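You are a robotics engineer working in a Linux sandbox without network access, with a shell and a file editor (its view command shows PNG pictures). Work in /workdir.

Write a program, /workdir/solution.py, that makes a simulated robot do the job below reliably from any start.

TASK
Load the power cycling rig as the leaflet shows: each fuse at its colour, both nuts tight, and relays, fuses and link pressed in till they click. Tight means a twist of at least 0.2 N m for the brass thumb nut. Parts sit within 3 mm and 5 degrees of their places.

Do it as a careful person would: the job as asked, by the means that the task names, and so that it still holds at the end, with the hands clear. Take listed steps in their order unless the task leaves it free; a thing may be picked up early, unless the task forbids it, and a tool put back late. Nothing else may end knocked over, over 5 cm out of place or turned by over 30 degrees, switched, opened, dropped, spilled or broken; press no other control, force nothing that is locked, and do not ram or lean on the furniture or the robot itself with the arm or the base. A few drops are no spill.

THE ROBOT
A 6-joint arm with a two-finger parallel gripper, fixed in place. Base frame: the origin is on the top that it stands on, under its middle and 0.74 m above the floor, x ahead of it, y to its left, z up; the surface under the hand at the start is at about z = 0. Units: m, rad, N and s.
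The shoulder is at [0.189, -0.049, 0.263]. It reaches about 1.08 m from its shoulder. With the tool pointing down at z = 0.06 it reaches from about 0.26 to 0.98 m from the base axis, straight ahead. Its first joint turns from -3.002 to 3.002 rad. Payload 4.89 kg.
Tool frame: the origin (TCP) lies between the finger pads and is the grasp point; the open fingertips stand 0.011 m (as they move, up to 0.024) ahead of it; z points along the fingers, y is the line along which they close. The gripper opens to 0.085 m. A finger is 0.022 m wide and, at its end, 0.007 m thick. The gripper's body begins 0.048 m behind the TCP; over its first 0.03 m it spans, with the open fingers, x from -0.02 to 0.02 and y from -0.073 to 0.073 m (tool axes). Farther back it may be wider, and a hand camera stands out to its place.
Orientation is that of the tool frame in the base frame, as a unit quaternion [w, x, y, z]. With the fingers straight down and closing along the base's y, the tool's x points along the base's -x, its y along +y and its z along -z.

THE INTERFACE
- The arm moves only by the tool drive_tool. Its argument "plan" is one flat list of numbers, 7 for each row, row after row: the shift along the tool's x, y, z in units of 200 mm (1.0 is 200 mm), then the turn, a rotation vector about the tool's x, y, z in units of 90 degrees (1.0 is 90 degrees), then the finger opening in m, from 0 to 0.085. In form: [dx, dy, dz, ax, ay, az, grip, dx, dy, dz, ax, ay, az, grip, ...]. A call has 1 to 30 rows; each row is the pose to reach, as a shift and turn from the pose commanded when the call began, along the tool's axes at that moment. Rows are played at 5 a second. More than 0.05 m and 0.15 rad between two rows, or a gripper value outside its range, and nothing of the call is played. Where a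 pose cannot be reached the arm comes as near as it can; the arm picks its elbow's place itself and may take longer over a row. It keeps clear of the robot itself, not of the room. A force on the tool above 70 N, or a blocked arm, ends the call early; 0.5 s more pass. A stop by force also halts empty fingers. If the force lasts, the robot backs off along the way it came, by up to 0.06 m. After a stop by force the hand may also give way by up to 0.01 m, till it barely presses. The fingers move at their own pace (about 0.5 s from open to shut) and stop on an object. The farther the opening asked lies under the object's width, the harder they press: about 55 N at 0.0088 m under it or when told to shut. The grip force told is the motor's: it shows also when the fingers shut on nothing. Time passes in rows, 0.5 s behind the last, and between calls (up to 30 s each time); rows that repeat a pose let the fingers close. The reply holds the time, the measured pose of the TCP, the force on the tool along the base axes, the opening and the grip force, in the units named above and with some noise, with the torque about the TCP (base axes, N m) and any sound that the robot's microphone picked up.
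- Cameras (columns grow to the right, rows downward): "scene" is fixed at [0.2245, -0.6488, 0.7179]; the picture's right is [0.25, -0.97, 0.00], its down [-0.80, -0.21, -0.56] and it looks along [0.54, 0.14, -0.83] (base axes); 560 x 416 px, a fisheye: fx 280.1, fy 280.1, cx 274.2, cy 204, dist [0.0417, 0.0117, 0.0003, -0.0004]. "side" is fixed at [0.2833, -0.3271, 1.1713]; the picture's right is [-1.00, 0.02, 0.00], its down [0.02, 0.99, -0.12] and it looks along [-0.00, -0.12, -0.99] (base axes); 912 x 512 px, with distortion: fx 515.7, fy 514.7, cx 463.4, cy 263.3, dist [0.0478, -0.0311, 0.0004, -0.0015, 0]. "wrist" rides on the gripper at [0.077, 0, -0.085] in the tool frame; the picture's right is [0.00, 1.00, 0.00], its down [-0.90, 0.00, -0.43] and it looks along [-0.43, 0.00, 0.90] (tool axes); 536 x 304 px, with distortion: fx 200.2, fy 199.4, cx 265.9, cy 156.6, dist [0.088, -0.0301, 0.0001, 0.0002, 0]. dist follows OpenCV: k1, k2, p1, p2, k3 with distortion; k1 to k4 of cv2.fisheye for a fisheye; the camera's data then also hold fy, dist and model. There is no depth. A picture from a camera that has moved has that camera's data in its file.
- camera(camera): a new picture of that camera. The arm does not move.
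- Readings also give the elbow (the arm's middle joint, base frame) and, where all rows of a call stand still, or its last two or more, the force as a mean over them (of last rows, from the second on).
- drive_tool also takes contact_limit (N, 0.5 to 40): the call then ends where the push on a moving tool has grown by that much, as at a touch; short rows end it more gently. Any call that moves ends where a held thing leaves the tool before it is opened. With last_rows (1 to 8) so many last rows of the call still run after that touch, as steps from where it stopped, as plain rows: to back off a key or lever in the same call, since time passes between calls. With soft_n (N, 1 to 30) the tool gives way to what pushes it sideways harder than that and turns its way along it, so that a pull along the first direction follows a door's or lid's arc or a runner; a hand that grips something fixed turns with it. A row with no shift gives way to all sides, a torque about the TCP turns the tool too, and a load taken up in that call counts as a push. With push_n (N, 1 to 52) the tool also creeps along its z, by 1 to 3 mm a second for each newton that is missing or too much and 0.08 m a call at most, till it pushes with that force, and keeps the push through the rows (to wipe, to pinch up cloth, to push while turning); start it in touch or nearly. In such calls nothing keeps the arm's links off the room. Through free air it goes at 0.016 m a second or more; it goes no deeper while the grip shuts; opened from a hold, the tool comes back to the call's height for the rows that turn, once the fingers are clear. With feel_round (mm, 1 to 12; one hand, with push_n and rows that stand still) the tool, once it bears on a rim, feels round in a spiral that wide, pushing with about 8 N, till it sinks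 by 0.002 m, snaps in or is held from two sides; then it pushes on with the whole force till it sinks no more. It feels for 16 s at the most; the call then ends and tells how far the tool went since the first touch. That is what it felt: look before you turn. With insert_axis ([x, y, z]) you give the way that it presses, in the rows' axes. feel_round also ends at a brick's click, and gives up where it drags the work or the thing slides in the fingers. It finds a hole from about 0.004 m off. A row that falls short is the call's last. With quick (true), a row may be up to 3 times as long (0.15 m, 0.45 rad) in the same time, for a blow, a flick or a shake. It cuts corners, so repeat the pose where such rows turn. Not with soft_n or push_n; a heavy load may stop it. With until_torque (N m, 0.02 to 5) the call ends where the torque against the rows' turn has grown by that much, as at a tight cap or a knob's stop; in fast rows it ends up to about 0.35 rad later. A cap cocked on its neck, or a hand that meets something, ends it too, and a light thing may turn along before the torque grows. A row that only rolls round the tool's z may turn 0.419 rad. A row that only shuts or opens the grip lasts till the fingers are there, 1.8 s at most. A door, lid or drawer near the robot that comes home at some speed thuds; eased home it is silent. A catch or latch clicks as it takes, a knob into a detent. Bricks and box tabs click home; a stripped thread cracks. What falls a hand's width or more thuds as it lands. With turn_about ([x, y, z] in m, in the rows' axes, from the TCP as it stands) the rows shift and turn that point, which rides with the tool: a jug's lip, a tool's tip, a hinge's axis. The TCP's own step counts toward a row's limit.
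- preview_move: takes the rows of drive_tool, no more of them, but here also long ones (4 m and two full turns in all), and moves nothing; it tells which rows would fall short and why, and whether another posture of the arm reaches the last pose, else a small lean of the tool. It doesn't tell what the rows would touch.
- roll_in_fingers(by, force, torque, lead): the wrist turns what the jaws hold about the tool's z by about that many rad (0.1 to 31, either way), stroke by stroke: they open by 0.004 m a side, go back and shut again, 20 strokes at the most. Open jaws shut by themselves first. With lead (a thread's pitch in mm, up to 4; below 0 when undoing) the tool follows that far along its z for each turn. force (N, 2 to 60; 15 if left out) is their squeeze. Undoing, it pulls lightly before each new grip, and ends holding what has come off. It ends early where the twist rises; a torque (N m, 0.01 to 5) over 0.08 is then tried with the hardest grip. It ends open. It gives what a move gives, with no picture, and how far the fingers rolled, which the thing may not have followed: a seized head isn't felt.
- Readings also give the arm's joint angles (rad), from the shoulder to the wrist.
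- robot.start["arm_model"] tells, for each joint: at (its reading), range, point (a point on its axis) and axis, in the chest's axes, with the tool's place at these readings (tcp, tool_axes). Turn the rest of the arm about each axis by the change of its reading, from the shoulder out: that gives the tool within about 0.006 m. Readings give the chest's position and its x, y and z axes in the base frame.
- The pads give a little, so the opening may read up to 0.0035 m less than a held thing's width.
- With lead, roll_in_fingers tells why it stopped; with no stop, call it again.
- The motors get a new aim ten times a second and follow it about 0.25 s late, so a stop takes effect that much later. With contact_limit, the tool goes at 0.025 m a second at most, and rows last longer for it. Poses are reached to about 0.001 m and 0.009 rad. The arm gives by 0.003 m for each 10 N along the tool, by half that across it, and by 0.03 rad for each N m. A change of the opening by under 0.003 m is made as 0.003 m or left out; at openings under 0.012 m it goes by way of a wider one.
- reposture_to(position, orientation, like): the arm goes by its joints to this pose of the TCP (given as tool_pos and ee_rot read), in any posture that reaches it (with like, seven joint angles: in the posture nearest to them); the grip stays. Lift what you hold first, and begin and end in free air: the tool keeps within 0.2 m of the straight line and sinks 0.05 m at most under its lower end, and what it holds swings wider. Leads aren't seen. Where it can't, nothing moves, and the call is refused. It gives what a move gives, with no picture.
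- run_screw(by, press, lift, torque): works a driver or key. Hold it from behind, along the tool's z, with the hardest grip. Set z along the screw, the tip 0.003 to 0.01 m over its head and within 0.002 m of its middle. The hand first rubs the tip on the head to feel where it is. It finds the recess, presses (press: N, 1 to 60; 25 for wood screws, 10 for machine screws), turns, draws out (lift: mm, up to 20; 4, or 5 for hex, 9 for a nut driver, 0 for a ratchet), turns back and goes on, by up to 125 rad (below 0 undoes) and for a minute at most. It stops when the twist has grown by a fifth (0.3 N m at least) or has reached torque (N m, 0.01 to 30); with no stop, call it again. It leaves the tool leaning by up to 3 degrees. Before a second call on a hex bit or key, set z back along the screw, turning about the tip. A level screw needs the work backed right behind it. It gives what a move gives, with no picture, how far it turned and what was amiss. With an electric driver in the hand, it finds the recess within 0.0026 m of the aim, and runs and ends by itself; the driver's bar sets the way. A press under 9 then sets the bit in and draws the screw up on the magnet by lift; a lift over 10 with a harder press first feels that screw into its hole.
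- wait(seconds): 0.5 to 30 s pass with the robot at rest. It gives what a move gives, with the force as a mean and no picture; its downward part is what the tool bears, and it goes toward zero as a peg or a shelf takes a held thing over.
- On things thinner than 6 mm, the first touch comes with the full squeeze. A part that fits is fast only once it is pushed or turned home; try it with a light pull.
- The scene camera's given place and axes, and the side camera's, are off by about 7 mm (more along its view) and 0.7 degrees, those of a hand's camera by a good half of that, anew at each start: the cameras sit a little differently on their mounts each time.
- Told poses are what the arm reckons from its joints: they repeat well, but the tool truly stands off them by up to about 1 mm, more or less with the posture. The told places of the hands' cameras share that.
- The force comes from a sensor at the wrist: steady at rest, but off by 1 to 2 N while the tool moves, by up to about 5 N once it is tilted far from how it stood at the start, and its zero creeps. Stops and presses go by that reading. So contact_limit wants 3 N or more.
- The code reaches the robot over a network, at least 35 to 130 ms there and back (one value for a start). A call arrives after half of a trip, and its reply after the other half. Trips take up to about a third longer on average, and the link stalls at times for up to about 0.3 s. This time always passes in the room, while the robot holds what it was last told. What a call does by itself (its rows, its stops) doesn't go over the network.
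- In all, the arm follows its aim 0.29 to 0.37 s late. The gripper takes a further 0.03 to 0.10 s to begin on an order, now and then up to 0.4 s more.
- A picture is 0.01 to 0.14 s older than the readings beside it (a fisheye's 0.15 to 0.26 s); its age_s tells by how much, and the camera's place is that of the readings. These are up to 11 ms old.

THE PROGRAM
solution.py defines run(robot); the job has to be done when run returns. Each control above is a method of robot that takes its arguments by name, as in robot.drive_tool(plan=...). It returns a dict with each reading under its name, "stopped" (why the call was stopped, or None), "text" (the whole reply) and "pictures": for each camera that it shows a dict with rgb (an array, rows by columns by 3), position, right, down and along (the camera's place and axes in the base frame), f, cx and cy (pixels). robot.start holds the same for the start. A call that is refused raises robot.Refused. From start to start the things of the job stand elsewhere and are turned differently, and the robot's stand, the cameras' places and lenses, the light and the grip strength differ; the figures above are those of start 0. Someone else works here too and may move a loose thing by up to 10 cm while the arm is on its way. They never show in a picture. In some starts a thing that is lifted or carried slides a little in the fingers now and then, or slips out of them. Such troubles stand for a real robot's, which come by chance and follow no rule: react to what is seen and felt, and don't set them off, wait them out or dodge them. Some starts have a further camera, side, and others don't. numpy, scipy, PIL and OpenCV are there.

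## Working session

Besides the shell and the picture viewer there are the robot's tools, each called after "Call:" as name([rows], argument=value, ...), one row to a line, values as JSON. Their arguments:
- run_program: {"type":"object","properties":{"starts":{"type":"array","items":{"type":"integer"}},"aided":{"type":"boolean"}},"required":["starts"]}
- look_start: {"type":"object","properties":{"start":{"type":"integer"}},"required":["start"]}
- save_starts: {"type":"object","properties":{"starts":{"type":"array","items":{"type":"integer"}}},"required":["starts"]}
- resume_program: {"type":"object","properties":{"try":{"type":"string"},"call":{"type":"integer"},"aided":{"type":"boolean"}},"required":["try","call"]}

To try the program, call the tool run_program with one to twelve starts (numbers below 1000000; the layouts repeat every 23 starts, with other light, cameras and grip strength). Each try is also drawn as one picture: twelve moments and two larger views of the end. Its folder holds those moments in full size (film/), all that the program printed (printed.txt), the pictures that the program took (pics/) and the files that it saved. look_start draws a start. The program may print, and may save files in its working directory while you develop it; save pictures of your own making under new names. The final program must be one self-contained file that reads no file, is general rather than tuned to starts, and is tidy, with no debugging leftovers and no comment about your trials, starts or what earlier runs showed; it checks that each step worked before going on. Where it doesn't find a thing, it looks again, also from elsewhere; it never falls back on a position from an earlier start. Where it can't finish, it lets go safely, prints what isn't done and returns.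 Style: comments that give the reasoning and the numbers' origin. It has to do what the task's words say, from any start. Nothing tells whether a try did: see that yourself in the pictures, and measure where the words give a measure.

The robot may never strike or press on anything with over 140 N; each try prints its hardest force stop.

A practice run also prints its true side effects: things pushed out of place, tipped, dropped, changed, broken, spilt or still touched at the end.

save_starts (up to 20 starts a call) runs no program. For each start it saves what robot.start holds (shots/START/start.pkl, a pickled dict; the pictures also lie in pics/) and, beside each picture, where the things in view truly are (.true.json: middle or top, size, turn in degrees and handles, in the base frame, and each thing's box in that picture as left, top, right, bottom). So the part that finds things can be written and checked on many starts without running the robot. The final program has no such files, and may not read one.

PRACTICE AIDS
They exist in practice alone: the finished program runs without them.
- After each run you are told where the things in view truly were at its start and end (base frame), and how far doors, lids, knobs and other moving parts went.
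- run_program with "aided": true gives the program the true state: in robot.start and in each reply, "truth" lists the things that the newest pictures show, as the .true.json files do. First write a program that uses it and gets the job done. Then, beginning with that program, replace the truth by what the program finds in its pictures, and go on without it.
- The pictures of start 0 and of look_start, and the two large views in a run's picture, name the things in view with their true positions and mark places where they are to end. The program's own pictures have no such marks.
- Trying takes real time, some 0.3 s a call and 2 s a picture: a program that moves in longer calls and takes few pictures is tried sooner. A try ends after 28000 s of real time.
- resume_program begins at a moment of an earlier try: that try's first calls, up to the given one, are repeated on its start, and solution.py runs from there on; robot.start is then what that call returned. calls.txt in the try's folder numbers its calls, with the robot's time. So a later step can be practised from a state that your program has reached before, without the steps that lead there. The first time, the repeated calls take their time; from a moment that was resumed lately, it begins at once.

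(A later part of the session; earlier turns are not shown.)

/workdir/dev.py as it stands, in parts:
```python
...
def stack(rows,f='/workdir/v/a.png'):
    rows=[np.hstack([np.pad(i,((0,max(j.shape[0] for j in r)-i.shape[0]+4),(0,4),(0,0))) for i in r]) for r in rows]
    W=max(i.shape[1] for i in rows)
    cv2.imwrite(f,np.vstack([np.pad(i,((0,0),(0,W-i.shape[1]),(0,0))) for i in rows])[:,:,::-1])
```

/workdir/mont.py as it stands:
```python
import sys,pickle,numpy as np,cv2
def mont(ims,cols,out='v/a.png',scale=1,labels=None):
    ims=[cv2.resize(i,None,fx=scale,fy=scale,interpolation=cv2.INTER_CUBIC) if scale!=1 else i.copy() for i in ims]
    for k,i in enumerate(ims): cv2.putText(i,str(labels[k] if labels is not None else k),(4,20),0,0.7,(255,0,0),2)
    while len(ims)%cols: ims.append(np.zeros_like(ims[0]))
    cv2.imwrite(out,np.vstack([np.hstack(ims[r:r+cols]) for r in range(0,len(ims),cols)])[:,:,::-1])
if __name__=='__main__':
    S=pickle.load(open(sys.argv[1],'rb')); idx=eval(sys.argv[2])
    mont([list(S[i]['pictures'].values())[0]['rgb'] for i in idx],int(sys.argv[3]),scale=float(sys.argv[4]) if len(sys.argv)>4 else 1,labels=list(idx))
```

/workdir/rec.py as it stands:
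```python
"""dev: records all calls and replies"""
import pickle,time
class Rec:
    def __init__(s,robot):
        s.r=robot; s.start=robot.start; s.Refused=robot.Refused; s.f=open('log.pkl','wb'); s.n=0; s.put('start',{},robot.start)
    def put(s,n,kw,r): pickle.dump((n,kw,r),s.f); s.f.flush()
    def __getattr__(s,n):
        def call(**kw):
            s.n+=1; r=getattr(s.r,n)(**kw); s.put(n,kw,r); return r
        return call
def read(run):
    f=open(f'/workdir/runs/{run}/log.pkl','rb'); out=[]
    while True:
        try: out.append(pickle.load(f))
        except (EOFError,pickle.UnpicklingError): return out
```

```bash
cd /workdir; cat src/00_head.py src/05_solid.py src/10_model.py src/20_kin.py
```

```text
"""Load the power cycling rig as its leaflet shows."""
import itertools

import cv2
import numpy as np
from scipy.optimize import least_squares
from scipy.spatial.transform import Rotation

MM = 0.001
DEG = np.pi / 180
UP = np.array([0.0, 0.0, 1.0])


# ---------------------------------------------------------------- poses (4 x 4)

def pose(position=(0, 0, 0), rotation=None):
    out = np.eye(4)
    out[:3, 3] = position
    if rotation is not None:
        out[:3, :3] = rotation
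    return out


def turn(rotvec):
    return cv2.Rodrigues(np.asarray(rotvec, float))[0]


def rotvec_of(rotation):
    return Rotation.from_matrix(rotation).as_rotvec()


def yawed(angle):
    return turn(UP * angle)


def inverse(frame):
    return pose(-frame[:3, :3].T @ frame[:3, 3], frame[:3, :3].T)


def apply(frame, points):
    return np.asarray(points) @ frame[:3, :3].T + frame[:3, 3]


def shifted(frame, shift):
    """The frame moved by a shift given in the base axes."""
    return pose(frame[:3, 3] + shift, frame[:3, :3])


def nudged(frame, step):
    """The frame moved by a shift and a rotation vector given in its own axes."""
    return frame @ pose(step[:3], turn(step[3:]))


def unit(vectors):
    return vectors / np.maximum(np.linalg.norm(vectors, axis=-1, keepdims=True), 1e-12)


def angle_between(a, b):
    return np.arccos(np.clip(np.sum(unit(a) * unit(b), axis=-1), -1, 1))


def swing(a, b):
    """Rotation vector of the shortest turn from direction a to direction b."""
    return unit(np.cross(a, b)) * angle_between(a, b)


def facing_down(yaw, pitch=0.0, roll=0.0):
    """Tool axes with the camera's side towards `yaw`; a positive pitch raises the camera."""
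    return yawed(yaw) @ np.diag([1.0, -1.0, -1.0]) @ turn([0, pitch, 0]) @ turn([roll, 0, 0])
# ---------------------------------------------------------------- solids

def block(size, centre=(0, 0, 0)):
    """Low and high corner (m) of a box given in millimetres."""
    return (np.array(centre) + np.outer([-0.5, 0.5], size)) * MM


def corners_of(box):
    return np.array(list(itertools.product(*np.transpose(box))))


def separation(offsets, axes, own, other):
    """Gaps between pairs of boxes, by separating axes. The second box's offset and axes are in the first's frame."""
    spans = np.abs(axes)
    gaps = [np.abs(offsets) - own - np.einsum("nij,nj->ni", spans, other),
            np.abs(np.einsum("ni,nij->nj", offsets, axes)) - other - np.einsum("ni,nij->nj", own, spans)]
    for i, a, b in ((0, 1, 2), (1, 2, 0), (2, 0, 1)):
        gap = (np.abs(offsets[:, b, None] * axes[:, a] - offsets[:, a, None] * axes[:, b])
               - own[:, a, None] * spans[:, b] - own[:, b, None] * spans[:, a]
               - other[:, [1, 2, 0]] * spans[:, i, [2, 0, 1]] - other[:, [2, 0, 1]] * spans[:, i, [1, 2, 0]])
        sine = np.sqrt(np.maximum(1 - axes[:, i] ** 2, 1e-6))
        gaps.append(np.where(sine > 0.05, gap / sine, -1))  # parallel edges give no axis
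    return np.max(gaps, (0, 2), initial=-1)


class Solids:
    """A set of turned boxes, made from (frame, boxes in that frame) pairs."""

    def __init__(self, groups=()):
        self.groups = list(groups)
        rows = [(apply(frame, np.mean(box, 0)), frame[:3, :3], (box[1] - box[0]) / 2)
                for frame, boxes in self.groups for box in boxes]
        self.centres, self.axes, self.halves = (np.array([row[k] for row in rows], np.float32).reshape(shape)
                                                for k, shape in enumerate([(-1, 3), (-1, 3, 3), (-1, 3)]))

    def near(self, point, radius):
        """Only the boxes within a radius of a point."""
        keep = self.gaps(np.reshape(point, (1, 3)))[0] < radius
        out = Solids()
        out.centres, out.axes, out.halves = self.centres[keep], self.axes[keep], self.halves[keep]
        return out

    def local(self, points):
        turned = np.asarray(points, np.float32) @ self.axes.transpose(1, 0, 2).reshape(3, -1)
        return turned.reshape(len(points), len(self.axes), 3) - np.einsum("bi,bij->bj", self.centres, self.axes)

    def gaps(self, points):
        """Signed distance of each point from each box."""
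        x, y, z = np.moveaxis(np.abs(self.local(points)) - self.halves, -1, 0)
        outside = np.sqrt(np.maximum(x, 0) ** 2 + np.maximum(y, 0) ** 2 + np.maximum(z, 0) ** 2)
        return outside + np.minimum(np.maximum(np.maximum(x, y), z), 0)

    def distance(self, points):
        return self.gaps(points.reshape(-1, 3)).min(1, initial=1.0).reshape(points.shape[:-1])

    def clearance(self, frames, boxes, cap):
        """For boxes placed at each of the frames, their least gap to these solids; gaps over `cap` read as `cap`."""
        boxes = np.asarray(boxes, np.float32)
        halves = (boxes[:, 1] - boxes[:, 0]) / 2
        centres = np.einsum("fij,bj->fbi", frames[:, :3, :3], boxes.mean(1)) + frames[:, None, :3, 3]
        rough = self.gaps(centres.reshape(-1, 3)).reshape(len(frames), len(boxes), len(self.axes))
        frame, box, solid = np.nonzero(rough < np.linalg.norm(halves, axis=1)[:, None] + cap)
        turned = self.axes[solid].transpose(0, 2, 1)
        gaps = separation(np.einsum("nij,nj->ni", turned, centres[frame, box] - self.centres[solid]),
                          turned @ frames[frame, :3, :3], self.halves[solid], halves[box])
        out = np.full(len(frames), float(cap))
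        np.minimum.at(out, frame, gaps)
        return out

    def hide(self, points, eye):
        """Which points have a box between them and the eye."""
        start = self.local(points + unit(eye - points) * 0.4 * MM)
        way = self.local(eye[None]) - start
        way[way == 0] = 1e-9
        halves = np.copysign(self.halves - 0.05 * MM, way)
        enter, leave = ((-halves - start) / way).max(-1), ((halves - start) / way).min(-1)
        return ((enter < leave) & (leave > 0) & (enter < 1)).any(1)


def spread_over(low, high, pitch):
    """Middles of the cells, about `pitch` long, that fill an interval."""
    count = max(1, int(round((high - low) / pitch)))
    return low + (np.arange(count) + 0.5) * (high - low) / count


def box_faces(box, pitch):
    """Rows of point, normal and area over a box's faces."""
    for axis, side in itertools.product(range(3), (0, 1)):
        lines = [[box[side][k]] if k == axis else spread_over(box[0][k], box[1][k], pitch) for k in range(3)]
        points = list(itertools.product(*lines))
        for point in points:
            yield (*point, *np.eye(3)[axis] * (2 * side - 1), np.prod(np.delete(box[1] - box[0], axis)) / len(points))


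def box_edges(box, pitch):
    """Rows of point, direction and the two faces' normals along a box's edges."""
    for axis, first, second in itertools.product(range(3), (0, 1), (0, 1)):
        a, b = (axis + 1) % 3, (axis + 2) % 3
        if box[1][axis] - box[0][axis] > 3 * MM:
            for along in spread_over(box[0][axis] + 0.5 * MM, box[1][axis] - 0.5 * MM, pitch):
                point = np.roll([along, box[first][a], box[second][b]], axis)
                yield (*point, *np.eye(3)[axis], *np.eye(3)[a] * (2 * first - 1), *np.eye(3)[b] * (2 * second - 1))


def ring_edges(centre, radius, up):
    """The same rows for the rim of a round face that looks up (1) or down (-1)."""
    for angle in spread_over(0, 2 * np.pi, 2 * MM / radius):
        out = np.array([np.cos(angle), np.sin(angle), 0])
        yield (*(centre + radius * out), *np.cross(UP, out), *UP * up, *out * (radius > 5 * MM))


def disc_faces(radius, height, pitch):
    """Rows of point, normal and area over a disc with a small hole."""
    for ring in spread_over(3.5 * MM, radius, pitch / 1.5).tolist() + [radius]:
        angles = spread_over(0, 2 * np.pi, pitch / ring)
        for angle, side in itertools.product(angles, (-1, 1)):
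            out = np.array([np.cos(angle), np.sin(angle), 0])
            arc = 2 * np.pi * ring / len(angles)
            if ring < radius:
                yield (*(ring * out + UP * side * height / 2), *UP * side, arc * pitch / 1.5)
            else:
                yield (*(ring * out + UP * side * height / 4), *out, arc * height / 2)
# ---------------------------------------------------------------- the hand

PAD_HALF_WIDTH, PAD_LENGTH, FULL_OPENING = 0.011, 0.0375, 0.085


def fingertip(opening):
    """How far the fingertips stand ahead of the TCP: 11 mm open, 24 mm shut, on the links' arc."""
    return np.sqrt(0.0575 ** 2 - (opening / 2 - 0.0057) ** 2) - 0.033


def hand_boxes(opening):
    """Low and high corners of the fingers' links and the palm in the tool frame, the two pads first."""
    inner, tip = opening / 2 / MM, fingertip(opening) / MM
    side = [((-11, inner, tip - 37.5), (11, inner + 7, tip)),
            ((-8, inner + 7, tip - 44), (8, inner + 13, tip - 6)),
            ((-14, inner, tip - 56), (14, inner + 15, tip - 38)),
            ((-14, inner + 15, tip - 58), (14, inner + 34, tip - 44)),
            ((-20, min(inner, 20), -70), (20, inner + 20, tip - 48)),
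            ((-14, inner + 20, -90), (14, inner / 3 + 62, tip - 56))]
    boxes = [np.sort(np.array(box) * [1, sign, 1], 0) for box in side for sign in (1, -1)]
    return np.array(boxes + [((-20, -32, -70), (20, 32, -48))]) * MM


# Behind the palm: the gripper's body, the box on its back, the camera with its arm, and the wrist.
BACK_OF_HAND = np.array([((-38, -38, -150), (38, 38, -70)), ((-60, -19, -125), (-35, 19, -85)),
                         ((63, -16, -120), (103, 16, -80)), ((35, -16, -150), (90, 16, -115)),
                         ((-45, -45, -300), (45, 45, -150))]) * MM


# ---------------------------------------------------------------- the rig and its mat

# All measured in the hand camera's pictures. The rig frame lies on the table under the board's middle,
# x towards the fuses, y along the channels. The mat's frame is the rig's as first seen.
BOARD_TOP, MAT_TOP = 0.0316, 0.008
CHANNELS = np.array([-84, -28, 28, 84])  # mm
POCKET_X, RELAY_X, FUSE_X, STUD_Y = -46, 6, 50, 126  # mm
VIAS = np.array([(x, y + side, 31.6) for y in CHANNELS for side in (-22, 22) for x in range(-18, 37, 6)]) * MM
COLOUR_DOTS = np.array([(68, y - 12, 31.6) for y in CHANNELS]) * MM

BOARD = [block((154, 274, 23.6), (0, 0, 19.8))]
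POCKETS = ([block((27, 41, 4), (POCKET_X, y, 33.6)) for y in CHANNELS]
           + [block((34, 3.5, 23), (POCKET_X, y + end, 43.2)) for y in CHANNELS for end in (-22.25, 22.25)]
           + [block((3.5, 10.5, 23), (POCKET_X + side, y + end, 43.2))
              for y in CHANNELS for end in (-18.75, 18.75) for side in (-15.25, 15.25)])
STUDS = [block((6, 6, 61), (POCKET_X, y, 62.1)) for y in (-STUD_Y, STUD_Y)]
SOCKETS = ([block((19, 25, 8), (RELAY_X, y, 35.6)) for y in CHANNELS]
           + [block((11, 34, 12), (FUSE_X, y, 37.6)) for y in CHANNELS] + [block((35, 17, 8), (30, 124, 35.6))])
HOLDERS = ([block((19, 25, 9), (100, y, 12.5)) for y in range(178, 347, 56)]
           + [block((9.5, 34, 13), (155.6, y, 14.5)) for y in range(178, 347, 56)]
           + [block((35, 17, 10), (173.3, 0, 13))] + [block((30, 9, 8), (120, y, 12)) for y in (-84, 84)])
GROUND = [block((3000, 3000, 100), (0, 0, -50)), block((316, 760, 58), (36, 0, -21))]  # table and mat
# The leaflet leans back behind the mat; this slab is steeper, wider and nearer than it stands.
LEAFLET_FOOT = pose([-0.132, 0, 0], turn([0, -25 * DEG, 0]))
LEAFLET = [block((100, 600, 300), (-50, 0, 150))]
ROBOT_STAND = [block((300, 400, 75), (-5, 0, 37.5))]  # in the base frame
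# ---------------------------------------------------------------- the arm's reach

# Read off robot.start["arm_model"]: a UR5e, elbow up, as it stands at the start.
SHOULDER = np.array([0.06, 0.0, 0.263])
UPPER_ARM, FOREARM, WRIST_SIDE, WRIST_LINK, WRIST_TO_TCP = 0.425, 0.392, 0.134, 0.100, 0.2421
# The model's ranges; the elbow and the second wrist joint also stay off their singular postures.
JOINT_LOW = np.array([-2.96, -1.65, 0.20, -1.15, 0.25, -3.05])
JOINT_HIGH = np.array([2.96, 1.95, 2.86, 4.76, 2.89, 3.05])


def joints(tools):
    """Joint angles for tool poses (..., 4, 4), and the wrist's two joint centres."""
    x, y, z, tcp = (tools[..., :3, k] for k in range(4))
    wrist = tcp - WRIST_TO_TCP * z
    w = wrist - SHOULDER
    radius = np.maximum(np.hypot(w[..., 0], w[..., 1]), WRIST_SIDE)
    pan = np.arctan2(w[..., 1], w[..., 0]) - np.arcsin(WRIST_SIDE / radius)
    out = np.stack([np.cos(pan), np.sin(pan), 0 * pan], -1)
    side = np.cross(UP, out)
    link = unit(np.cross(z, side))
    reach, height = np.sum((w - WRIST_LINK * link) * out, -1), (w - WRIST_LINK * link)[..., 2]
    elbow = np.arccos(np.clip((reach ** 2 + height ** 2 - UPPER_ARM ** 2 - FOREARM ** 2)
                              / (2 * UPPER_ARM * FOREARM), -1, 1))
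    lift = np.arctan2(reach, height) - np.arctan2(FOREARM * np.sin(elbow), UPPER_ARM + FOREARM * np.cos(elbow))
    bend = lift + elbow + np.arctan2(link[..., 2], np.sum(link * out, -1))
    roll = np.arctan2(np.sum(y * link, -1), -np.sum(x * link, -1))
    angles = np.stack([pan, lift, elbow, bend, angle_between(z, side), roll], -1)
    return angles, np.stack([wrist, wrist - WRIST_LINK * link], -2)


def joint_room(tools):
    """How far (rad) the nearest joint is from its end; below 0 the pose is out of reach."""
    angles = joints(tools)[0]
    return np.minimum(angles - JOINT_LOW, JOINT_HIGH - angles).min(-1)


def about_base(angle):
    """A turn about the first joint's axis."""
    return pose(SHOULDER, yawed(angle)) @ pose(-SHOULDER)


def rows_between(start, goal, step=0.045, turn_step=0.14, arc=False):
    """Poses after `start` up to `goal`, on a straight line or an arc about the base.

    The hand rolls the way round that the last joint allows."""
    first, last = (joints(tool)[0][0] * arc for tool in (start, goal))
    start, goal = about_base(-first) @ start, about_base(-last) @ goal
    tilt = swing(start[:3, 2], goal[:3, 2])
    shortest = rotvec_of((turn(tilt) @ start[:3, :3]).T @ goal[:3, :3])[2]
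    shift = goal[:3, 3] - start[:3, 3]
    length = np.linalg.norm(shift) + abs(last - first) * max(np.hypot(*start[:2, 3]), np.hypot(*goal[:2, 3]))
    for roll in (shortest, shortest - np.copysign(2 * np.pi, shortest)):
        angle = np.hypot(np.linalg.norm(tilt), roll) + abs(last - first)
        count = int(np.ceil(max(length / step, angle / turn_step, 1)))
        rows = np.array([about_base(first + (last - first) * s)
                         @ pose(start[:3, 3] + shift * s, turn(tilt * s) @ start[:3, :3] @ yawed(roll * s))
                         for s in np.arange(count + 1) / count])
        if np.abs(np.diff(joints(rows)[0][:, 5])).max() < np.pi:
            break
    return rows[1:]
```

```bash
cd /workdir; cat src/30_view.py src/40_rig.py src/50_fit.py
```

```text
# ---------------------------------------------------------------- pictures

# The hand camera's told place in the tool frame (columns: right, down, along).
CAMERA = pose([0.077, 0, -0.0841], turn([0, -25.463 * DEG, 0]) @ yawed(90 * DEG))


FAINT_EDGE = 0.35  # step per pixel in `View.tones`, a few times the pictures' grain


def sample(image, pixels):
    """Bilinear values of an image at pixels (..., 2); 0 outside it."""
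    flat = pixels.reshape(-1, 2).astype(np.float32)
    padded = np.resize(flat, (len(flat) // 512 + 1, 512, 2))  # remap limits a map's width and height
    values = cv2.remap(image, padded, None, cv2.INTER_LINEAR)
    return values.reshape((-1,) + image.shape[2:])[:len(flat)].reshape(pixels.shape[:-1] + image.shape[2:])


class Camera:
    """What is learnt about the hand camera during a run."""

    def __init__(self):
        self.mount_error = np.zeros(6)
        # The pictures' told places stand a steady millimetre or so off the told tool poses.
        self.offsets = []
        self.white = None


class View:
    """One picture of the hand camera, undistorted."""

    def __init__(self, camera, picture, tool_position, opening):
        self.camera, self.opening = camera, opening
        self.lens = np.array([[picture["f"], 0, picture["cx"]], [0, picture.get("fy", picture["f"]), picture["cy"]],
                              [0, 0, 1]])
        rgb = np.asarray(picture["rgb"], np.float32)
        maps = cv2.initUndistortRectifyMap(self.lens, np.asarray(picture.get("dist", np.zeros(5)), float), None,
                                           self.lens, rgb.shape[1::-1], cv2.CV_32FC1)
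        self.rgb = np.clip(cv2.remap(rgb, *maps, cv2.INTER_CUBIC), 0, 255)
        self.tones = cv2.GaussianBlur(np.sqrt(self.rgb + 8), (0, 0), 0.5)  # evens out edges in light and shade
        self.inside = cv2.erode(cv2.remap(np.ones(rgb.shape[:2], np.uint8), *maps, cv2.INTER_NEAREST),
                                np.ones((5, 5)), borderValue=0)
        axes = Rotation.from_matrix(np.column_stack([picture[k] for k in ("right", "down", "along")]))
        self.told_tool = pose(picture["position"], axes.as_matrix()) @ inverse(CAMERA)
        camera.offsets.append(self.told_tool[:3, 3] - tool_position)
        self.free = self.inside * (1 - self.outline_of(self.tool, hand_boxes(opening), 7))

    @property
    def tool(self):
        return shifted(self.told_tool, -np.mean(self.camera.offsets, 0))

    @property
    def frame(self):
        return nudged(self.tool @ CAMERA, self.camera.mount_error)

    def project(self, points, frame=None):
        local = apply(inverse(self.frame if frame is None else frame), points) @ self.lens.T
        return local[..., :2] / np.maximum(local[..., 2:], 0.005)

    def outline_of(self, frame, boxes, grow):
        """Mask of the pixels that boxes (low and high corners in `frame`) cover."""
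        mask = np.zeros(self.inside.shape, np.uint8)
        for box in boxes:
            corners = self.project(apply(frame, corners_of(box)))
            cv2.fillConvexPoly(mask, cv2.convexHull(np.clip(corners, -5000, 5000).round().astype(np.int32)), 1)
        return cv2.dilate(mask, np.ones((grow, grow)))
# ---------------------------------------------------------------- finding the rig

def plane_grid(frame, xs, ys, height):
    x, y = np.meshgrid(xs, ys, indexing="ij")
    return apply(frame, np.stack([x, y, np.full_like(x, height)], -1))


def find_board(view):
    """The rig's rough pose from a wide view: a green slab with a tan strip of pockets. None if not seen."""
    cell = 0.003
    span = np.arange(-200, 201) * cell
    under = pose(view.frame[:3, 3] * [1, 1, 0])
    pixels = view.project(plane_grid(under, span, span, BOARD_TOP))
    red, green, blue = np.moveaxis(sample(view.rgb, pixels) + 1, -1, 0)
    is_green = (green > 1.35 * red) & (green > 1.12 * blue)
    seen = np.where(is_green, 1, -1).astype(np.float32) * sample(view.free, pixels)
    best = (0, None)
    for yaw in np.arange(0, 360, 3) * DEG:
        x, y, _ = np.moveaxis(np.abs(plane_grid(pose(rotation=yawed(-yaw)), span[140:261], span[140:261], 0)
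                                     + [[[[0, 0, 0]]], [[[0.048, 0, 0]]]]), -1, 0)
        board = (x[0] < 0.077) & (y[0] < 0.137)
        pockets = (x[1] < 0.018) & (y[1] < 0.112)
        border = (x[0] < 0.092) & (y[0] < 0.152)
        pattern = (2.0 * (board & ~pockets) - border).astype(np.float32)
        _, score, _, (column, row) = cv2.minMaxLoc(cv2.matchTemplate(seen, pattern, cv2.TM_CCORR) / border.sum())
        if score > best[0]:
            best = (score, under @ pose([span[row + 60], span[column + 60], 0], yawed(yaw)))
    return best[1] if best[0] > 0.4 else None


def spots(view):
    """Pixels of small bright yellow spots, as the board's vias are."""
    level = view.rgb[..., 0] + 0.5 * view.rgb[..., 1]
    peak = cv2.GaussianBlur(level, (0, 0), 0.9) - cv2.GaussianBlur(level, (0, 0), 2.2)
    ground = cv2.medianBlur(view.rgb.astype(np.uint8), 7).astype(np.float32)
    rows, columns = np.nonzero((peak == cv2.dilate(peak, np.ones((3, 3)))) & (peak > 6) & (view.free > 0)
                               & (ground[..., 1] > 1.2 * ground[..., 0])
                               & (view.rgb[..., 0] - ground[..., 0] > 1.2 * (view.rgb[..., 2] - ground[..., 2])))

    def vertex(before, after):
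        return (after - before) / (2 * (2 * peak[rows, columns] - before - after) + 1e-6)
    return np.column_stack([columns + vertex(peak[rows, columns - 1], peak[rows, columns + 1]),
                            rows + vertex(peak[rows - 1, columns], peak[rows + 1, columns])])


def first_pairs(view, found, rig):
    """(via, pixel) pairs while the camera may still be a centimetre off: the shift, turn and scale with most votes."""
    rays = np.column_stack([found, np.ones(len(found))]) @ np.linalg.inv(view.lens).T
    seen_from = inverse(rig) @ view.frame
    rays = rays @ seen_from[:3, :3].T
    flat = (seen_from[:3, 3] + rays * (BOARD_TOP - seen_from[2, 3]) / rays[:, 2:]) @ [1, 1j, 0]
    vias, edges = VIAS @ [1, 1j, 0], np.arange(-20, 21) * MM
    best = (-1, None)
    for scale, angle in itertools.product(np.arange(0.92, 1.085, 0.01), np.arange(-4, 4.1, 0.8) * DEG):
        gaps = flat[None] * scale * np.exp(1j * angle) - vias[:, None]
        near = gaps[np.abs(gaps) < 0.03]
        votes = cv2.GaussianBlur(np.histogram2d(near.real, near.imag, [edges, edges])[0], (0, 0), 0.8)
        row, column = np.unravel_index(votes.argmax(), votes.shape)
        if votes.max() > best[0]:
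            best = (votes.max(), np.abs(gaps - complex(edges[row] + MM / 2, edges[column] + MM / 2)))
    via, spot = np.nonzero(best[1] < 1.8 * MM)
    return VIAS[via], found[spot]


def near_pairs(view, found, rig, within):
    """(via, pixel) pairs that lie within so many pixels of each other."""
    via, spot = np.nonzero(np.linalg.norm(view.project(apply(rig, VIAS))[:, None] - found[None], axis=-1) < within)
    return VIAS[via], found[spot]


def level_step(rig, step):
    return nudged(rig, np.r_[step[:3], 0, 0, step[3]])


def solve_mount(camera, views, pairs, rig):
    """Fits the rig's place and the camera's mount error to the pairs; sets the latter, returns the former."""
    # Told spreads of the mount, and a millimetre for the height of the table.
    spread = np.r_[[5 * MM] * 3, [0.5 * DEG] * 3, 1, 1, 1 * MM, 1]

    def misfit(values):
        camera.mount_error = values[:6]
        moved = level_step(pose(rig[:3, 3] * [1, 1, 0], rig[:3, :3]), values[6:])
        gaps = [(view.project(apply(moved, vias)) - pixels).ravel() for view, (vias, pixels) in zip(views, pairs)]
        return np.concatenate(gaps + [values / spread])
    values = least_squares(misfit, np.zeros(10), x_scale=MM, loss="soft_l1", f_scale=1.0).x
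    camera.mount_error = values[:6]
    return level_step(pose(rig[:3, 3] * [1, 1, 0], rig[:3, :3]), values[6:])


def calibrate(camera, views, rig):
    """The rig's exact pose, and the camera's mount, from views taken all round it. None if the vias don't fit."""
    found = [spots(view) for view in views]
    first = [first_pairs(view, pixels, rig) for view, pixels in zip(views, found)]
    # One view may be paired a whole via's pitch off, so each is left out in turn, and then the neighbouring
    # pitches are tried for all together. The fit that explains most spots wins.
    best = (0, rig, np.zeros(6))
    for left_out in range(len(views)):
        kept = [k for k in range(len(views)) if k != left_out]
        rough = solve_mount(camera, [views[k] for k in kept], [first[k] for k in kept], rig)
        mount = camera.mount_error
        for pitches in (0, -1, 1):
            camera.mount_error, fitted = mount, level_step(rough, [pitches * 6 * MM, 0, 0, 0])
            for within in (2.5, 1.2):
                pairs = [near_pairs(view, pixels, fitted, within) for view, pixels in zip(views, found)]
                fitted = solve_mount(camera, views, pairs, fitted)
            counts = [len(vias) for vias, _ in pairs]
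            if sum(counts) > best[0] and sorted(counts)[-3] >= 20:
                best = (sum(counts), fitted, camera.mount_error)
    camera.mount_error = best[2]
    return best[1] if best[0] else None
# ---------------------------------------------------------------- fitting a part's model to pictures

def edge_pulls(edges, own, frame, view, blockers, reach):
    """Looks across each visible model edge for the picture's nearest edge, up to `reach` pixels away.

    Returns how far off it lies (px), how sure that is (0 to 1), and how the model edge moves across
    the picture with a small step of `frame`."""
    eye = apply(inverse(frame), view.frame[:3, 3])
    sight = eye - edges[:, :3]
    facing = np.maximum(np.sum(sight * edges[:, 6:9], 1), np.sum(sight * edges[:, 9:12], 1)) > 0
    edges = edges[facing]
    edges = edges[~own.hide(edges[:, :3], eye) & ~blockers.hide(apply(frame, edges[:, :3]), view.frame[:3, 3])]
    to_camera = inverse(view.frame) @ frame
    seen = apply(to_camera, edges[:, :3]) @ view.lens.T
    pixels = seen[:, :2] / np.maximum(seen[:, 2:], 0.005)
    keep = sample(view.free, pixels) > 0
    edges, seen, pixels = edges[keep], seen[keep], pixels[keep]
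    by_point = (view.lens[:2] - pixels[:, :, None] * view.lens[2]) / seen[:, 2:, None] @ to_camera[:3, :3]
    along = unit(np.einsum("nij,nj->ni", by_point, edges[:, 3:6]))
    across = along[:, ::-1] * [1, -1]
    moves = np.einsum("ni,nij->nj", across, by_point)

    offsets = np.arange(-reach - 1, reach + 1.1, 0.5)
    lines = pixels[:, None] + offsets[:, None] * across[:, None]
    colours = sum(sample(view.tones, lines + k * along[:, None]) for k in (-1, 0, 1)) / 3
    contrast = np.linalg.norm(colours[:, 2:] - colours[:, :-2], axis=-1)
    before, middle, after = contrast[:, :-2], contrast[:, 1:-1], contrast[:, 2:]
    offsets = offsets[2:-2]
    # A faint edge where it is expected counts for more than a strong one farther off.
    sure = middle ** 2 / (middle ** 2 + FAINT_EDGE ** 2) * (middle >= np.maximum(before, after))
    best = np.arange(len(edges)), (sure * np.exp(-(offsets / reach) ** 2)).argmax(1)
    peak = (after - before)[best] / np.maximum(2 * (2 * middle - before - after)[best], 1e-6)
    return offsets[best[1]] + 0.5 * np.clip(peak, -1, 1), sure[best], np.hstack([moves, np.cross(edges[:, :3], moves)])
```

```bash
cd /workdir; cat src/60_arm.py src/70_bench.py; cat dev.py
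```

```text
# ---------------------------------------------------------------- moving

class Trouble(Exception):
    """A step didn't go as planned; the caller looks again and tries anew."""


def hand_clearance(tools, opening, solids, cap, held=()):
    """Least gap between the solids and the hand, the wrist and the boxes it holds ((frame, boxes) in the tool)."""
    gaps = solids.clearance(tools, np.concatenate([hand_boxes(opening), BACK_OF_HAND]), cap)
    gaps = np.minimum(gaps, solids.distance(joints(tools)[1]).min(-1) - 0.075)  # the wrist's housings
    return np.minimum(gaps, solids.clearance(tools @ held[0], held[1], cap)) if held else gaps


def routes(start, goal, opening, solids, held=()):
    """Lists of corner poses, lowest first, that lead clear of the solids and within the joints' ranges."""
    def sound(a, b, arc, margin):
        rows = rows_between(a, b, 0.02, 0.1, arc)
        turns = np.abs(np.diff(joints(np.concatenate([[a], rows]))[0], axis=0))
        return (joint_room(rows).min() > min(0, joint_room(a)) and turns.max() < 0.5
                and hand_clearance(rows, opening, solids, 0.02, held).min() >= margin)

    def ways_up(tool):
        """The pose and those straight above it that it can reach, with a finger's breadth of room all round."""
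        room = hand_clearance(tool[None], opening, solids, 0.02, held)[0]
        for rise in (0, 0.03, 0.06, 0.10, 0.15, 0.22):
            top = shifted(tool, UP * rise)
            if rise and not sound(tool, top, False, min(room - 1 * MM, 1 * MM)):
                return
            if hand_clearance(top[None], opening, solids, 0.02, held)[0] >= 0.012:
                yield rise, top

    pairs = sorted(itertools.product(list(ways_up(start)), list(ways_up(goal))), key=lambda p: p[0][0] + p[1][0])
    for arc in (False, True):
        for (_, first), (_, second) in pairs:
            if sound(first, second, arc, 0.012):
                yield [(first, False), (second, arc), (goal, False)]


class Arm:
    """Drives the robot by poses in the base frame and keeps its latest readings."""

    def __init__(self, robot):
        self.robot, self.camera, self.grip = robot, Camera(), FULL_OPENING
        self.read(robot.start)

    def read(self, reply):
        w, x, y, z = reply["ee_rot"]
        self.tool = pose(reply["tool_pos"], Rotation.from_quat([x, y, z, w]).as_matrix())
        self.opening, self.stopped = reply["opening"], reply.get("stopped") or ""
        self.force = np.array(reply.get("mean force", reply["ft_force"]))
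        self.reply = reply

    def plan(self, rows, start):
        steps = [inverse(start) @ row for row in rows]
        return [float(value) for step in steps
                for value in (*step[:3, 3] / 0.2, *rotvec_of(step[:3, :3]) / (90 * DEG), self.grip)]

    def play(self, rows, **how):
        """Drives through the rows. They count from the measured pose, which is the commanded one in free air."""
        start, rows = self.tool, list(rows)
        while rows:
            # A call holds 30 rows, and its rotation vectors must stay under half a turn.
            count = next((k for k, row in enumerate(rows[:30])
                          if np.linalg.norm(rotvec_of(start[:3, :3].T @ row[:3, :3])) > 2.9), 30)
            self.read(self.robot.drive_tool(plan=self.plan(rows[:count], start), **how))
            if "out of reach" in self.reply["text"]:
                raise Trouble("a pose was out of reach")
            if "left the tool" in self.stopped:
                raise Trouble("the part slipped out of the fingers")
            if "passed its limit" in self.stopped or "blocked" in self.stopped:
                raise Trouble("the hand met something")
            if self.stopped:
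                return
            start, rows = rows[:count][-1], rows[count:]

    def reaches(self, rows):
        """Whether the robot's own preview passes the rows; it knows where the arm would meet itself."""
        picked = [rows[k] for k in np.unique(np.linspace(0, len(rows) - 1, 30).round().astype(int))]
        return "every row is in reach" in self.robot.preview_move(plan=self.plan(picked, self.tool))["text"]

    def travel(self, goal, solids, held=(), then=()):
        """Goes to a pose through free air; `then` are poses that must be in reach after it. False if there's no way."""
        # Quick rows cut corners, so each corner is given twice; the last repeats let the arm settle.
        step, turn_step = (0.05, 0.25) if held else (0.10, 0.33)
        opening = self.opening if held else max(self.opening, self.grip)
        for corners in itertools.islice(routes(self.tool, goal, opening, solids, held), 0, 12, 4):
            rows = [self.tool]
            for corner, arc in corners:
                if not np.allclose(corner, rows[-1]):
                    rows += [*rows_between(rows[-1], corner, step, turn_step, arc), corner]
            if self.reaches(rows[1:] + [goal, *then]):
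                self.play(rows[1:] + [goal], quick=True)
                return True
        return False

    def slide(self, goal, step=0.02, **how):
        """A short straight move."""
        self.play([*rows_between(self.tool, goal, step)] + [goal] * (0 if how else 2), **how)

    def settle_at(self, goal):
        """Takes up the millimetre or two that a long move leaves."""
        for _ in range(3):
            error = inverse(goal) @ self.tool
            if np.linalg.norm(error[:3, 3]) < 0.5 * MM and np.linalg.norm(rotvec_of(error[:3, :3])) < 0.4 * DEG:
                return
            self.slide(goal)

        self.grip = opening
        self.play([self.tool] * 2)

    def look(self):
        picture = self.robot.camera(camera="wrist")["pictures"]["wrist"]
        return View(self.camera, picture, self.tool[:3, 3], self.opening)
# ---------------------------------------------------------------- what is known about the bench

# Wide views from above everything on the table (x, y of the TCP), the front right first.
OVERVIEWS = [(0.42, -0.46), (0.62, -0.46), (0.45, -0.75), (0.55, -0.10), (0.50, 0.30), (0.10, -0.65)]
OVERVIEW_HEIGHT = 0.35
# Two rows of views, 0.23 m up, show each spot on and round the mat four times or more: x, pitch, ys.
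SURVEY = [(0.02, 0, (0.32, 0.16, 0, -0.16, -0.32)), (0.21, 25 * DEG, (-0.38, -0.23, -0.08, 0.08, 0.23, 0.38))]


def tool_for_camera(position, rotation):
    return pose(position - rotation @ CAMERA[:3, 3], rotation)


class Bench:
    """Where the mat, the rig and the parts are, kept up by looking."""

    def __init__(self, arm):
        self.arm, self.mat, self.rig, self.parts = arm, None, None, []

    def fixtures(self):
        return [(self.mat, GROUND + HOLDERS), (self.mat @ LEAFLET_FOOT, LEAFLET), (pose(), ROBOT_STAND),
                (self.rig, BOARD + POCKETS + STUDS + SOCKETS)]

    def solids(self, without=None):
        return Solids(self.fixtures() + [(part.frame, part.kind.boxes) for part in self.parts if part is not without])

    def look_from(self, tool):
        """A view from this pose or, drawn towards the middle of the arm's range, from near it. None if neither works."""
        inwards = unit(tool[:3, 3] * [1, 1, 0]) * np.sign(0.5 - np.hypot(*tool[:2, 3]))
        nearby = [shifted(tool, inwards * far) for far in np.arange(0, 0.3, 0.03)]
        for tool in [tool for tool in nearby if joint_room(tool) > 0.08][:3]:
            if self.arm.travel(tool, self.solids()):
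                return self.arm.look()
        return None

    def find_rig(self):
        """Finds the board from above, then fits its place and the camera's mount to views from four sides."""
        arm = self.arm
        table = Solids([(pose([0, 0, OVERVIEW_HEIGHT - 0.07]), GROUND[:1])])  # all that may stand on it
        arm.slide(shifted(arm.tool, UP * max(0, OVERVIEW_HEIGHT - arm.tool[2, 3])), 0.045)
        for x, y in OVERVIEWS:
            if not arm.travel(pose([x, y, OVERVIEW_HEIGHT], facing_down(np.pi, 20 * DEG)), table):
                continue
            self.rig = self.mat = find_board(arm.look())
            if self.rig is None:
                continue
            middle = apply(self.rig, [0.01, 0, BOARD_TOP])
            pan = joints(pose(middle + 0.1 * UP, facing_down(np.pi)))[0][0]
            views = []
            for yaw, pitch, roll in np.array([(315, 5, 15), (225, -12, 0), (135, 25, -15), (45, -5, 0)]) * DEG:
                rotation = facing_down(pan + yaw, pitch, roll)
                sight = rotation @ CAMERA[:3, :3] @ unit(np.array([0, -0.25, 1]))  # above the fingers in the picture
                views.append(self.look_from(tool_for_camera(middle - 0.18 * sight, rotation)))
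            views = [view for view in views if view]
            self.rig = self.mat = calibrate(arm.camera, views, self.rig) if len(views) > 2 else None
            if self.rig is not None:
                return views
            arm.slide(shifted(arm.tool, UP * (OVERVIEW_HEIGHT - arm.tool[2, 3])), 0.045)
        raise Trouble("the rig wasn't found")

    def survey_views(self):
        views = [self.look_from(tool_for_camera(apply(self.mat, [x, y, 0.23]),
                                                self.mat[:3, :3] @ facing_down(np.pi, pitch)))
                 for x, pitch, ys in SURVEY for y in ys]
        return [view for view in views if view]
import sys,pickle,time
sys.path.insert(0,'/workdir')
from main import *
from rect import truth
np.set_printoptions(precision=4,suppress=True,linewidth=200)
def layout_of(robot):
    return int(np.argmin([np.linalg.norm(np.array(pickle.load(open(f'/workdir/shots/{s}/start.pkl','rb'))['tool_pos'])-robot.start['tool_pos']) for s in range(23)]))
def rig_of(s):
    b=[t for t in truth(s) if t['name']=='clamp bar'][0]['centre']; return pose([b[0]-0.12,b[1],0])
def tool_of(r):
    w,x,y,z=r['ee_rot']; return pose(r['tool_pos'],Rotation.from_quat([x,y,z,w]).as_matrix())
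class Dev:
    def __init__(s,robot): s.r=robot; s.last=robot.start; s.g=0.085; s.shots=[]
    @property
    def T(s): return tool_of(s.last)
    def play(s,rows,g=None,**kw):
        s.g=s.g if g is None else g
        for k in range(0,len(rows),30):
            base=s.T if k==0 else rows[k-1]; plan=[]
            for T in rows[k:k+30]:
                D=inverse(base)@T; plan+=[*(D[:3,3]/0.2),*(rotvec_of(D[:3,:3])/(np.pi/2)),s.g]
            s.last=s.r.drive_tool(plan=[float(x) for x in plan],**kw)
            if s.last['stopped'] or 'out of reach' in s.last['text']:
                print('STOP',s.last['stopped'],[l for l in s.last['text'].split('\n') if 'reach' in l]); break
        return s.last
    def go(s,T,g=None,hold=0,step=0.045,tstep=0.14,**kw):
        rows=list(straight_rows(s.T,T,step,tstep))
        if len(rows)>21: 
            s.play(rows[:20],g,**kw); rows=list(straight_rows(s.T,T,step,tstep))
        return s.play(rows+[T]*hold,g,**kw)
    def shot(s,tag=None,cam='wrist'):
        r=s.r.camera(camera=cam); r['read']={k:v for k,v in s.last.items() if k!='pictures'}; r['tag']=tag; s.shots.append(r); return r
    def save(s): pickle.dump(s.shots,open('shots.pkl','wb'))
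    def say(s,t=''):
        r=s.last; print(t,r['time'],r['tool_pos'],'F',r['ft_force'],'M',r['wrist_torque'],'w',r['opening'],r['grip_force'],r['stopped'],{k:v for k,v in r.items() if k not in ('stopped','text','time','tool_pos','ee_rot','ft_force','mean force','wrist_torque','opening','grip_force','joint angles','elbow',"joints allow a turn about the tool's z of",'chest position','chest axes','pictures','truth')})
straight_rows=rows_between
CAM=pose([0.077,0,-0.0841],turn([0,-25.463*DEG,0])@yawed(90*DEG))
def within_reach(T):
    for k in range(60):
        if joint_room(T)>0.08: return T
        d=unit(T[:3,3]*[1,1,0]); T=shifted(T,d*0.01*(1 if np.hypot(*T[:2,3])<0.5 else -1))
    print('unreachable'); return T
from mont import mont
def load(path,cam=None):
    S=pickle.load(open(f'/workdir/runs/{path}/shots.pkl','rb')); cam=cam or Camera(); V=[]
    for s in S:
        if 'wrist' not in s['pictures'] or 'read' not in s: continue
        r=s['read']; v=View(cam,s['pictures']['wrist'],np.array(r['tool_pos']),r['opening']); v.tag=s.get('tag'); V.append(v)
    return cam,V
def dots(im,uv,k=1,col=(255,0,0),r=1):
    for u in np.reshape(uv,(-1,2)):
        if abs(u).max()<3000: cv2.circle(im,tuple(np.round(((u+0.5)*k-0.5)*16).astype(int).tolist()),int(r*16),col,-1 if r<2 else 1,cv2.LINE_AA,4)
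def big(v,k): return cv2.resize(v.rgb.astype(np.uint8),None,fx=k,fy=k,interpolation=cv2.INTER_CUBIC)
def loadcal(path,L):
    cam,V=load(path); cam.mount_error,rig=pickle.load(open(f'/workdir/cal{L}.pkl','rb')); return cam,V,rig
def ortho(v,F,z,x0,x1,y0,y1,res=0.2,step=10,gamma=0.7):
    uv=v.project(plane_grid(F,np.arange(x0,x1,res)*MM,np.arange(y0,y1,res)*MM,z*MM)).astype(np.float32)
    im=np.clip(cv2.remap(v.rgb,uv,None,cv2.INTER_CUBIC),0,255); im=(255*(im/255.)**gamma).astype(np.uint8)
    for x in np.arange(np.ceil(x0/step)*step,x1,step):
        r=int(round((x-x0)/res)); im[r,::5]=(255,0,0); cv2.putText(im,'%d'%x,(0,r-2),0,0.4,(255,0,255),1)
    for y in np.arange(np.ceil(y0/step)*step,y1,step):
        r=int(round((y-y0)/res)); im[::5,r]=(255,0,0); cv2.putText(im,'%d'%y,(r+1,10),0,0.4,(255,0,255),1)
    return im
def stack(rows,f='/workdir/v/a.png'):
    rows=[np.hstack([np.pad(i,((0,max(j.shape[0] for j in r)-i.shape[0]+4),(0,4),(0,0))) for i in r]) for r in rows]
    W=max(i.shape[1] for i in rows)
    cv2.imwrite(f,np.vstack([np.pad(i,((0,0),(0,W-i.shape[1]),(0,0))) for i in rows])[:,:,::-1])
```

```bash
cd /workdir; cat > t10.py <<'E'
import rec,numpy as np
for run in ['013_start23','013_start25']:
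    L=rec.read(run)
    print(run,len(L))
    for i,(n,kw,r) in enumerate(L[:32]):
        if n=='start': continue
        if n=='preview_move': print(i,n,len(kw['plan'])//7,r['text'][:260].replace('\n',' | '))
        elif n=='drive_tool': print(i,n,len(kw['plan'])//7,r['tool_pos'],r['stopped'],r['joint angles'])
        else: print(i,n)
E
python3 t10.py
```

```text
013_start23 116
1 drive_tool 3 [0.4833, -0.3068, 0.3501] None [-0.887, 0.059, 0.0, 1.756, 1.815, 1.571, -0.887]
2 preview_move 4 every row is in reach
3 drive_tool 4 [0.4196, -0.46, 0.3497] None [-1.018, 0.337, 0.0, 1.408, 1.553, 1.864, -0.988]
4 camera
5 preview_move 6 every row is in reach
6 drive_tool 6 [0.2651, -0.3858, 0.1166] None [-1.471, 0.195, 0.0, 2.508, 2.951, 1.44, -2.388]
7 camera
8 preview_move 7 every row is in reach
9 drive_tool 7 [0.27, -0.4525, 0.1307] None [-1.491, 0.262, 0.0, 2.267, 2.67, 1.41, -0.826]
10 camera
11 preview_move 8 every row is in reach
12 drive_tool 8 [0.1895, -0.4838, 0.0945] None [-1.791, 0.429, 0.0, 2.07, 2.206, 1.154, 0.431]
13 camera
14 preview_move 7 every row is in reach
15 drive_tool 7 [0.2278, -0.4192, 0.1276] None [-1.456, 0.237, 0.0, 2.21, 2.386, 1.635, 2.342]
16 camera
17 preview_move 14 would fall short: row 10, 11, 12, 13, 14 (row 10: joint 6 at its end (1 is at the shoulder); short by 0.013 m and 2.81 rad; another posture of the arm reaches the last pose)
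18 preview_move 18 would fall short: row 12, 13, 14, 15, 16, 17, 18 (row 12: joint 6 at its end (1 is at the shoulder); short by 0.013 m and 2.81 rad; another posture of the arm reaches the last pose)
19 preview_move 16 would fall short: row 10, 11, 12, 13, 14, 15, 16 (row 10: joint 6 at its end (1 is at the shoulder); short by 0.014 m and 2.81 rad; another posture of the arm reaches the last pose)
20 preview_move 14 would fall short: row 10, 11, 12, 13, 14 (row 10: joint 6 at its end (1 is at the shoulder); short by 0.015 m and 2.862 rad; another posture of the arm reaches the last pose)
21 preview_move 18 would fall short: row 12, 13, 14, 15, 16, 17, 18 (row 12: joint 6 at its end (1 is at the shoulder); short by 0.015 m and 2.862 rad; another posture of the arm reaches the last pose)
22 preview_move 16 would fall short: row 10, 11, 12, 13, 14, 15, 16 (row 10: joint 6 at its end (1 is at the shoulder); short by 0.016 m and 2.862 rad; another posture of the arm reaches the last pose)
23 preview_move 14 would fall short: row 10, 11, 12, 13, 14 (row 10: joint 6 at its end (1 is at the shoulder); short by 0.014 m and 2.897 rad; another posture of the arm reaches the last pose)
24 preview_move 18 would fall short: row 12, 13, 14, 15, 16, 17, 18 (row 12: joint 6 at its end (1 is at the shoulder); short by 0.014 m and 2.897 rad; another posture of the arm reaches the last pose)
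25 preview_move 16 would fall short: row 10, 11, 12, 13, 14, 15, 16 (row 10: joint 6 at its end (1 is at the shoulder); short by 0.015 m and 2.897 rad; another posture of the arm reaches the last pose)
26 preview_move 14 would fall short: row 10, 11, 12, 13, 14 (row 10: joint 6 at its end (1 is at the shoulder); short by 0.008 m and 2.653 rad; another posture of the arm reaches the last pose)
27 preview_move 18 would fall short: row 12, 13, 14, 15, 16, 17, 18 (row 12: joint 6 at its end (1 is at the shoulder); short by 0.008 m and 2.653 rad; another posture of the arm reaches the last pose)
28 preview_move 16 would fall short: row 10, 11, 12, 13, 14, 15, 16 (row 10: joint 6 at its end (1 is at the shoulder); short by 0.009 m and 2.653 rad; another posture of the arm reaches the last pose)
29 preview_move 14 would fall short: row 10, 11, 12, 13, 14 (row 10: joint 6 at its end (1 is at the shoulder); short by 0.008 m and 2.67 rad; another posture of the arm reaches the last pose)
30 preview_move 18 would fall short: row 12, 13, 14, 15, 16, 17, 18 (row 12: joint 6 at its end (1 is at the shoulder); short by 0.008 m and 2.67 rad; another posture of the arm reaches the last pose)
31 preview_move 16 would fall short: row 10, 11, 12, 13, 14, 15, 16 (row 10: joint 6 at its end (1 is at the shoulder); short by 0.009 m and 2.67 rad; another posture of the arm reaches the last pose)
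013_start25 17
1 drive_tool 3 [0.5443, -0.2024, 0.3498] None [-0.654, 0.065, 0.0, 1.752, 1.817, 1.571, -0.654]
2 preview_move 5 every row is in reach
3 drive_tool 5 [0.4196, -0.46, 0.3504] None [-1.016, 0.333, 0.0, 1.41, 1.557, 1.864, -0.99]
4 camera
5 preview_move 5 every row is in reach
6 drive_tool 5 [0.6206, -0.4597, 0.3492] None [-0.791, 0.754, 0.0, 0.744, 1.248, 1.817, -0.761]
7 camera
8 preview_move 6 every row is in reach
9 drive_tool 6 [0.5491, -0.1002, 0.3508] None [-0.407, 0.199, 0.0, 1.552, 1.429, 1.707, -0.384]
10 camera
11 preview_move 7 every row is in reach
12 drive_tool 7 [0.5004, 0.2998, 0.3519] None [0.295, 0.253, 0.0, 1.478, 1.396, 1.468, 0.276]
13 camera
14 preview_move 13 every row is in reach
15 drive_tool 13 [0.1005, -0.6501, 0.3519] None [-1.587, 0.396, 0.0, 1.368, 1.766, 1.92, -1.588]
16 camera
```

```bash
cd /workdir; cat > t10.py <<'E'
from dev import *
import rec
rows=[];ims=[]
for s in range(23,35):
    L=rec.read(f'013_start{s}')
    p=[r for n,kw,r in L if n=='camera'][0]['pictures']['wrist']
    im=np.array(p['rgb']).astype(np.uint8).copy(); cv2.putText(im,str(s),(5,20),0,0.6,(255,0,0),2)
    ims.append(im)
stack([ims[i:i+3] for i in range(0,12,3)])
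E
python3 t10.py
```

```text
(no output)
```

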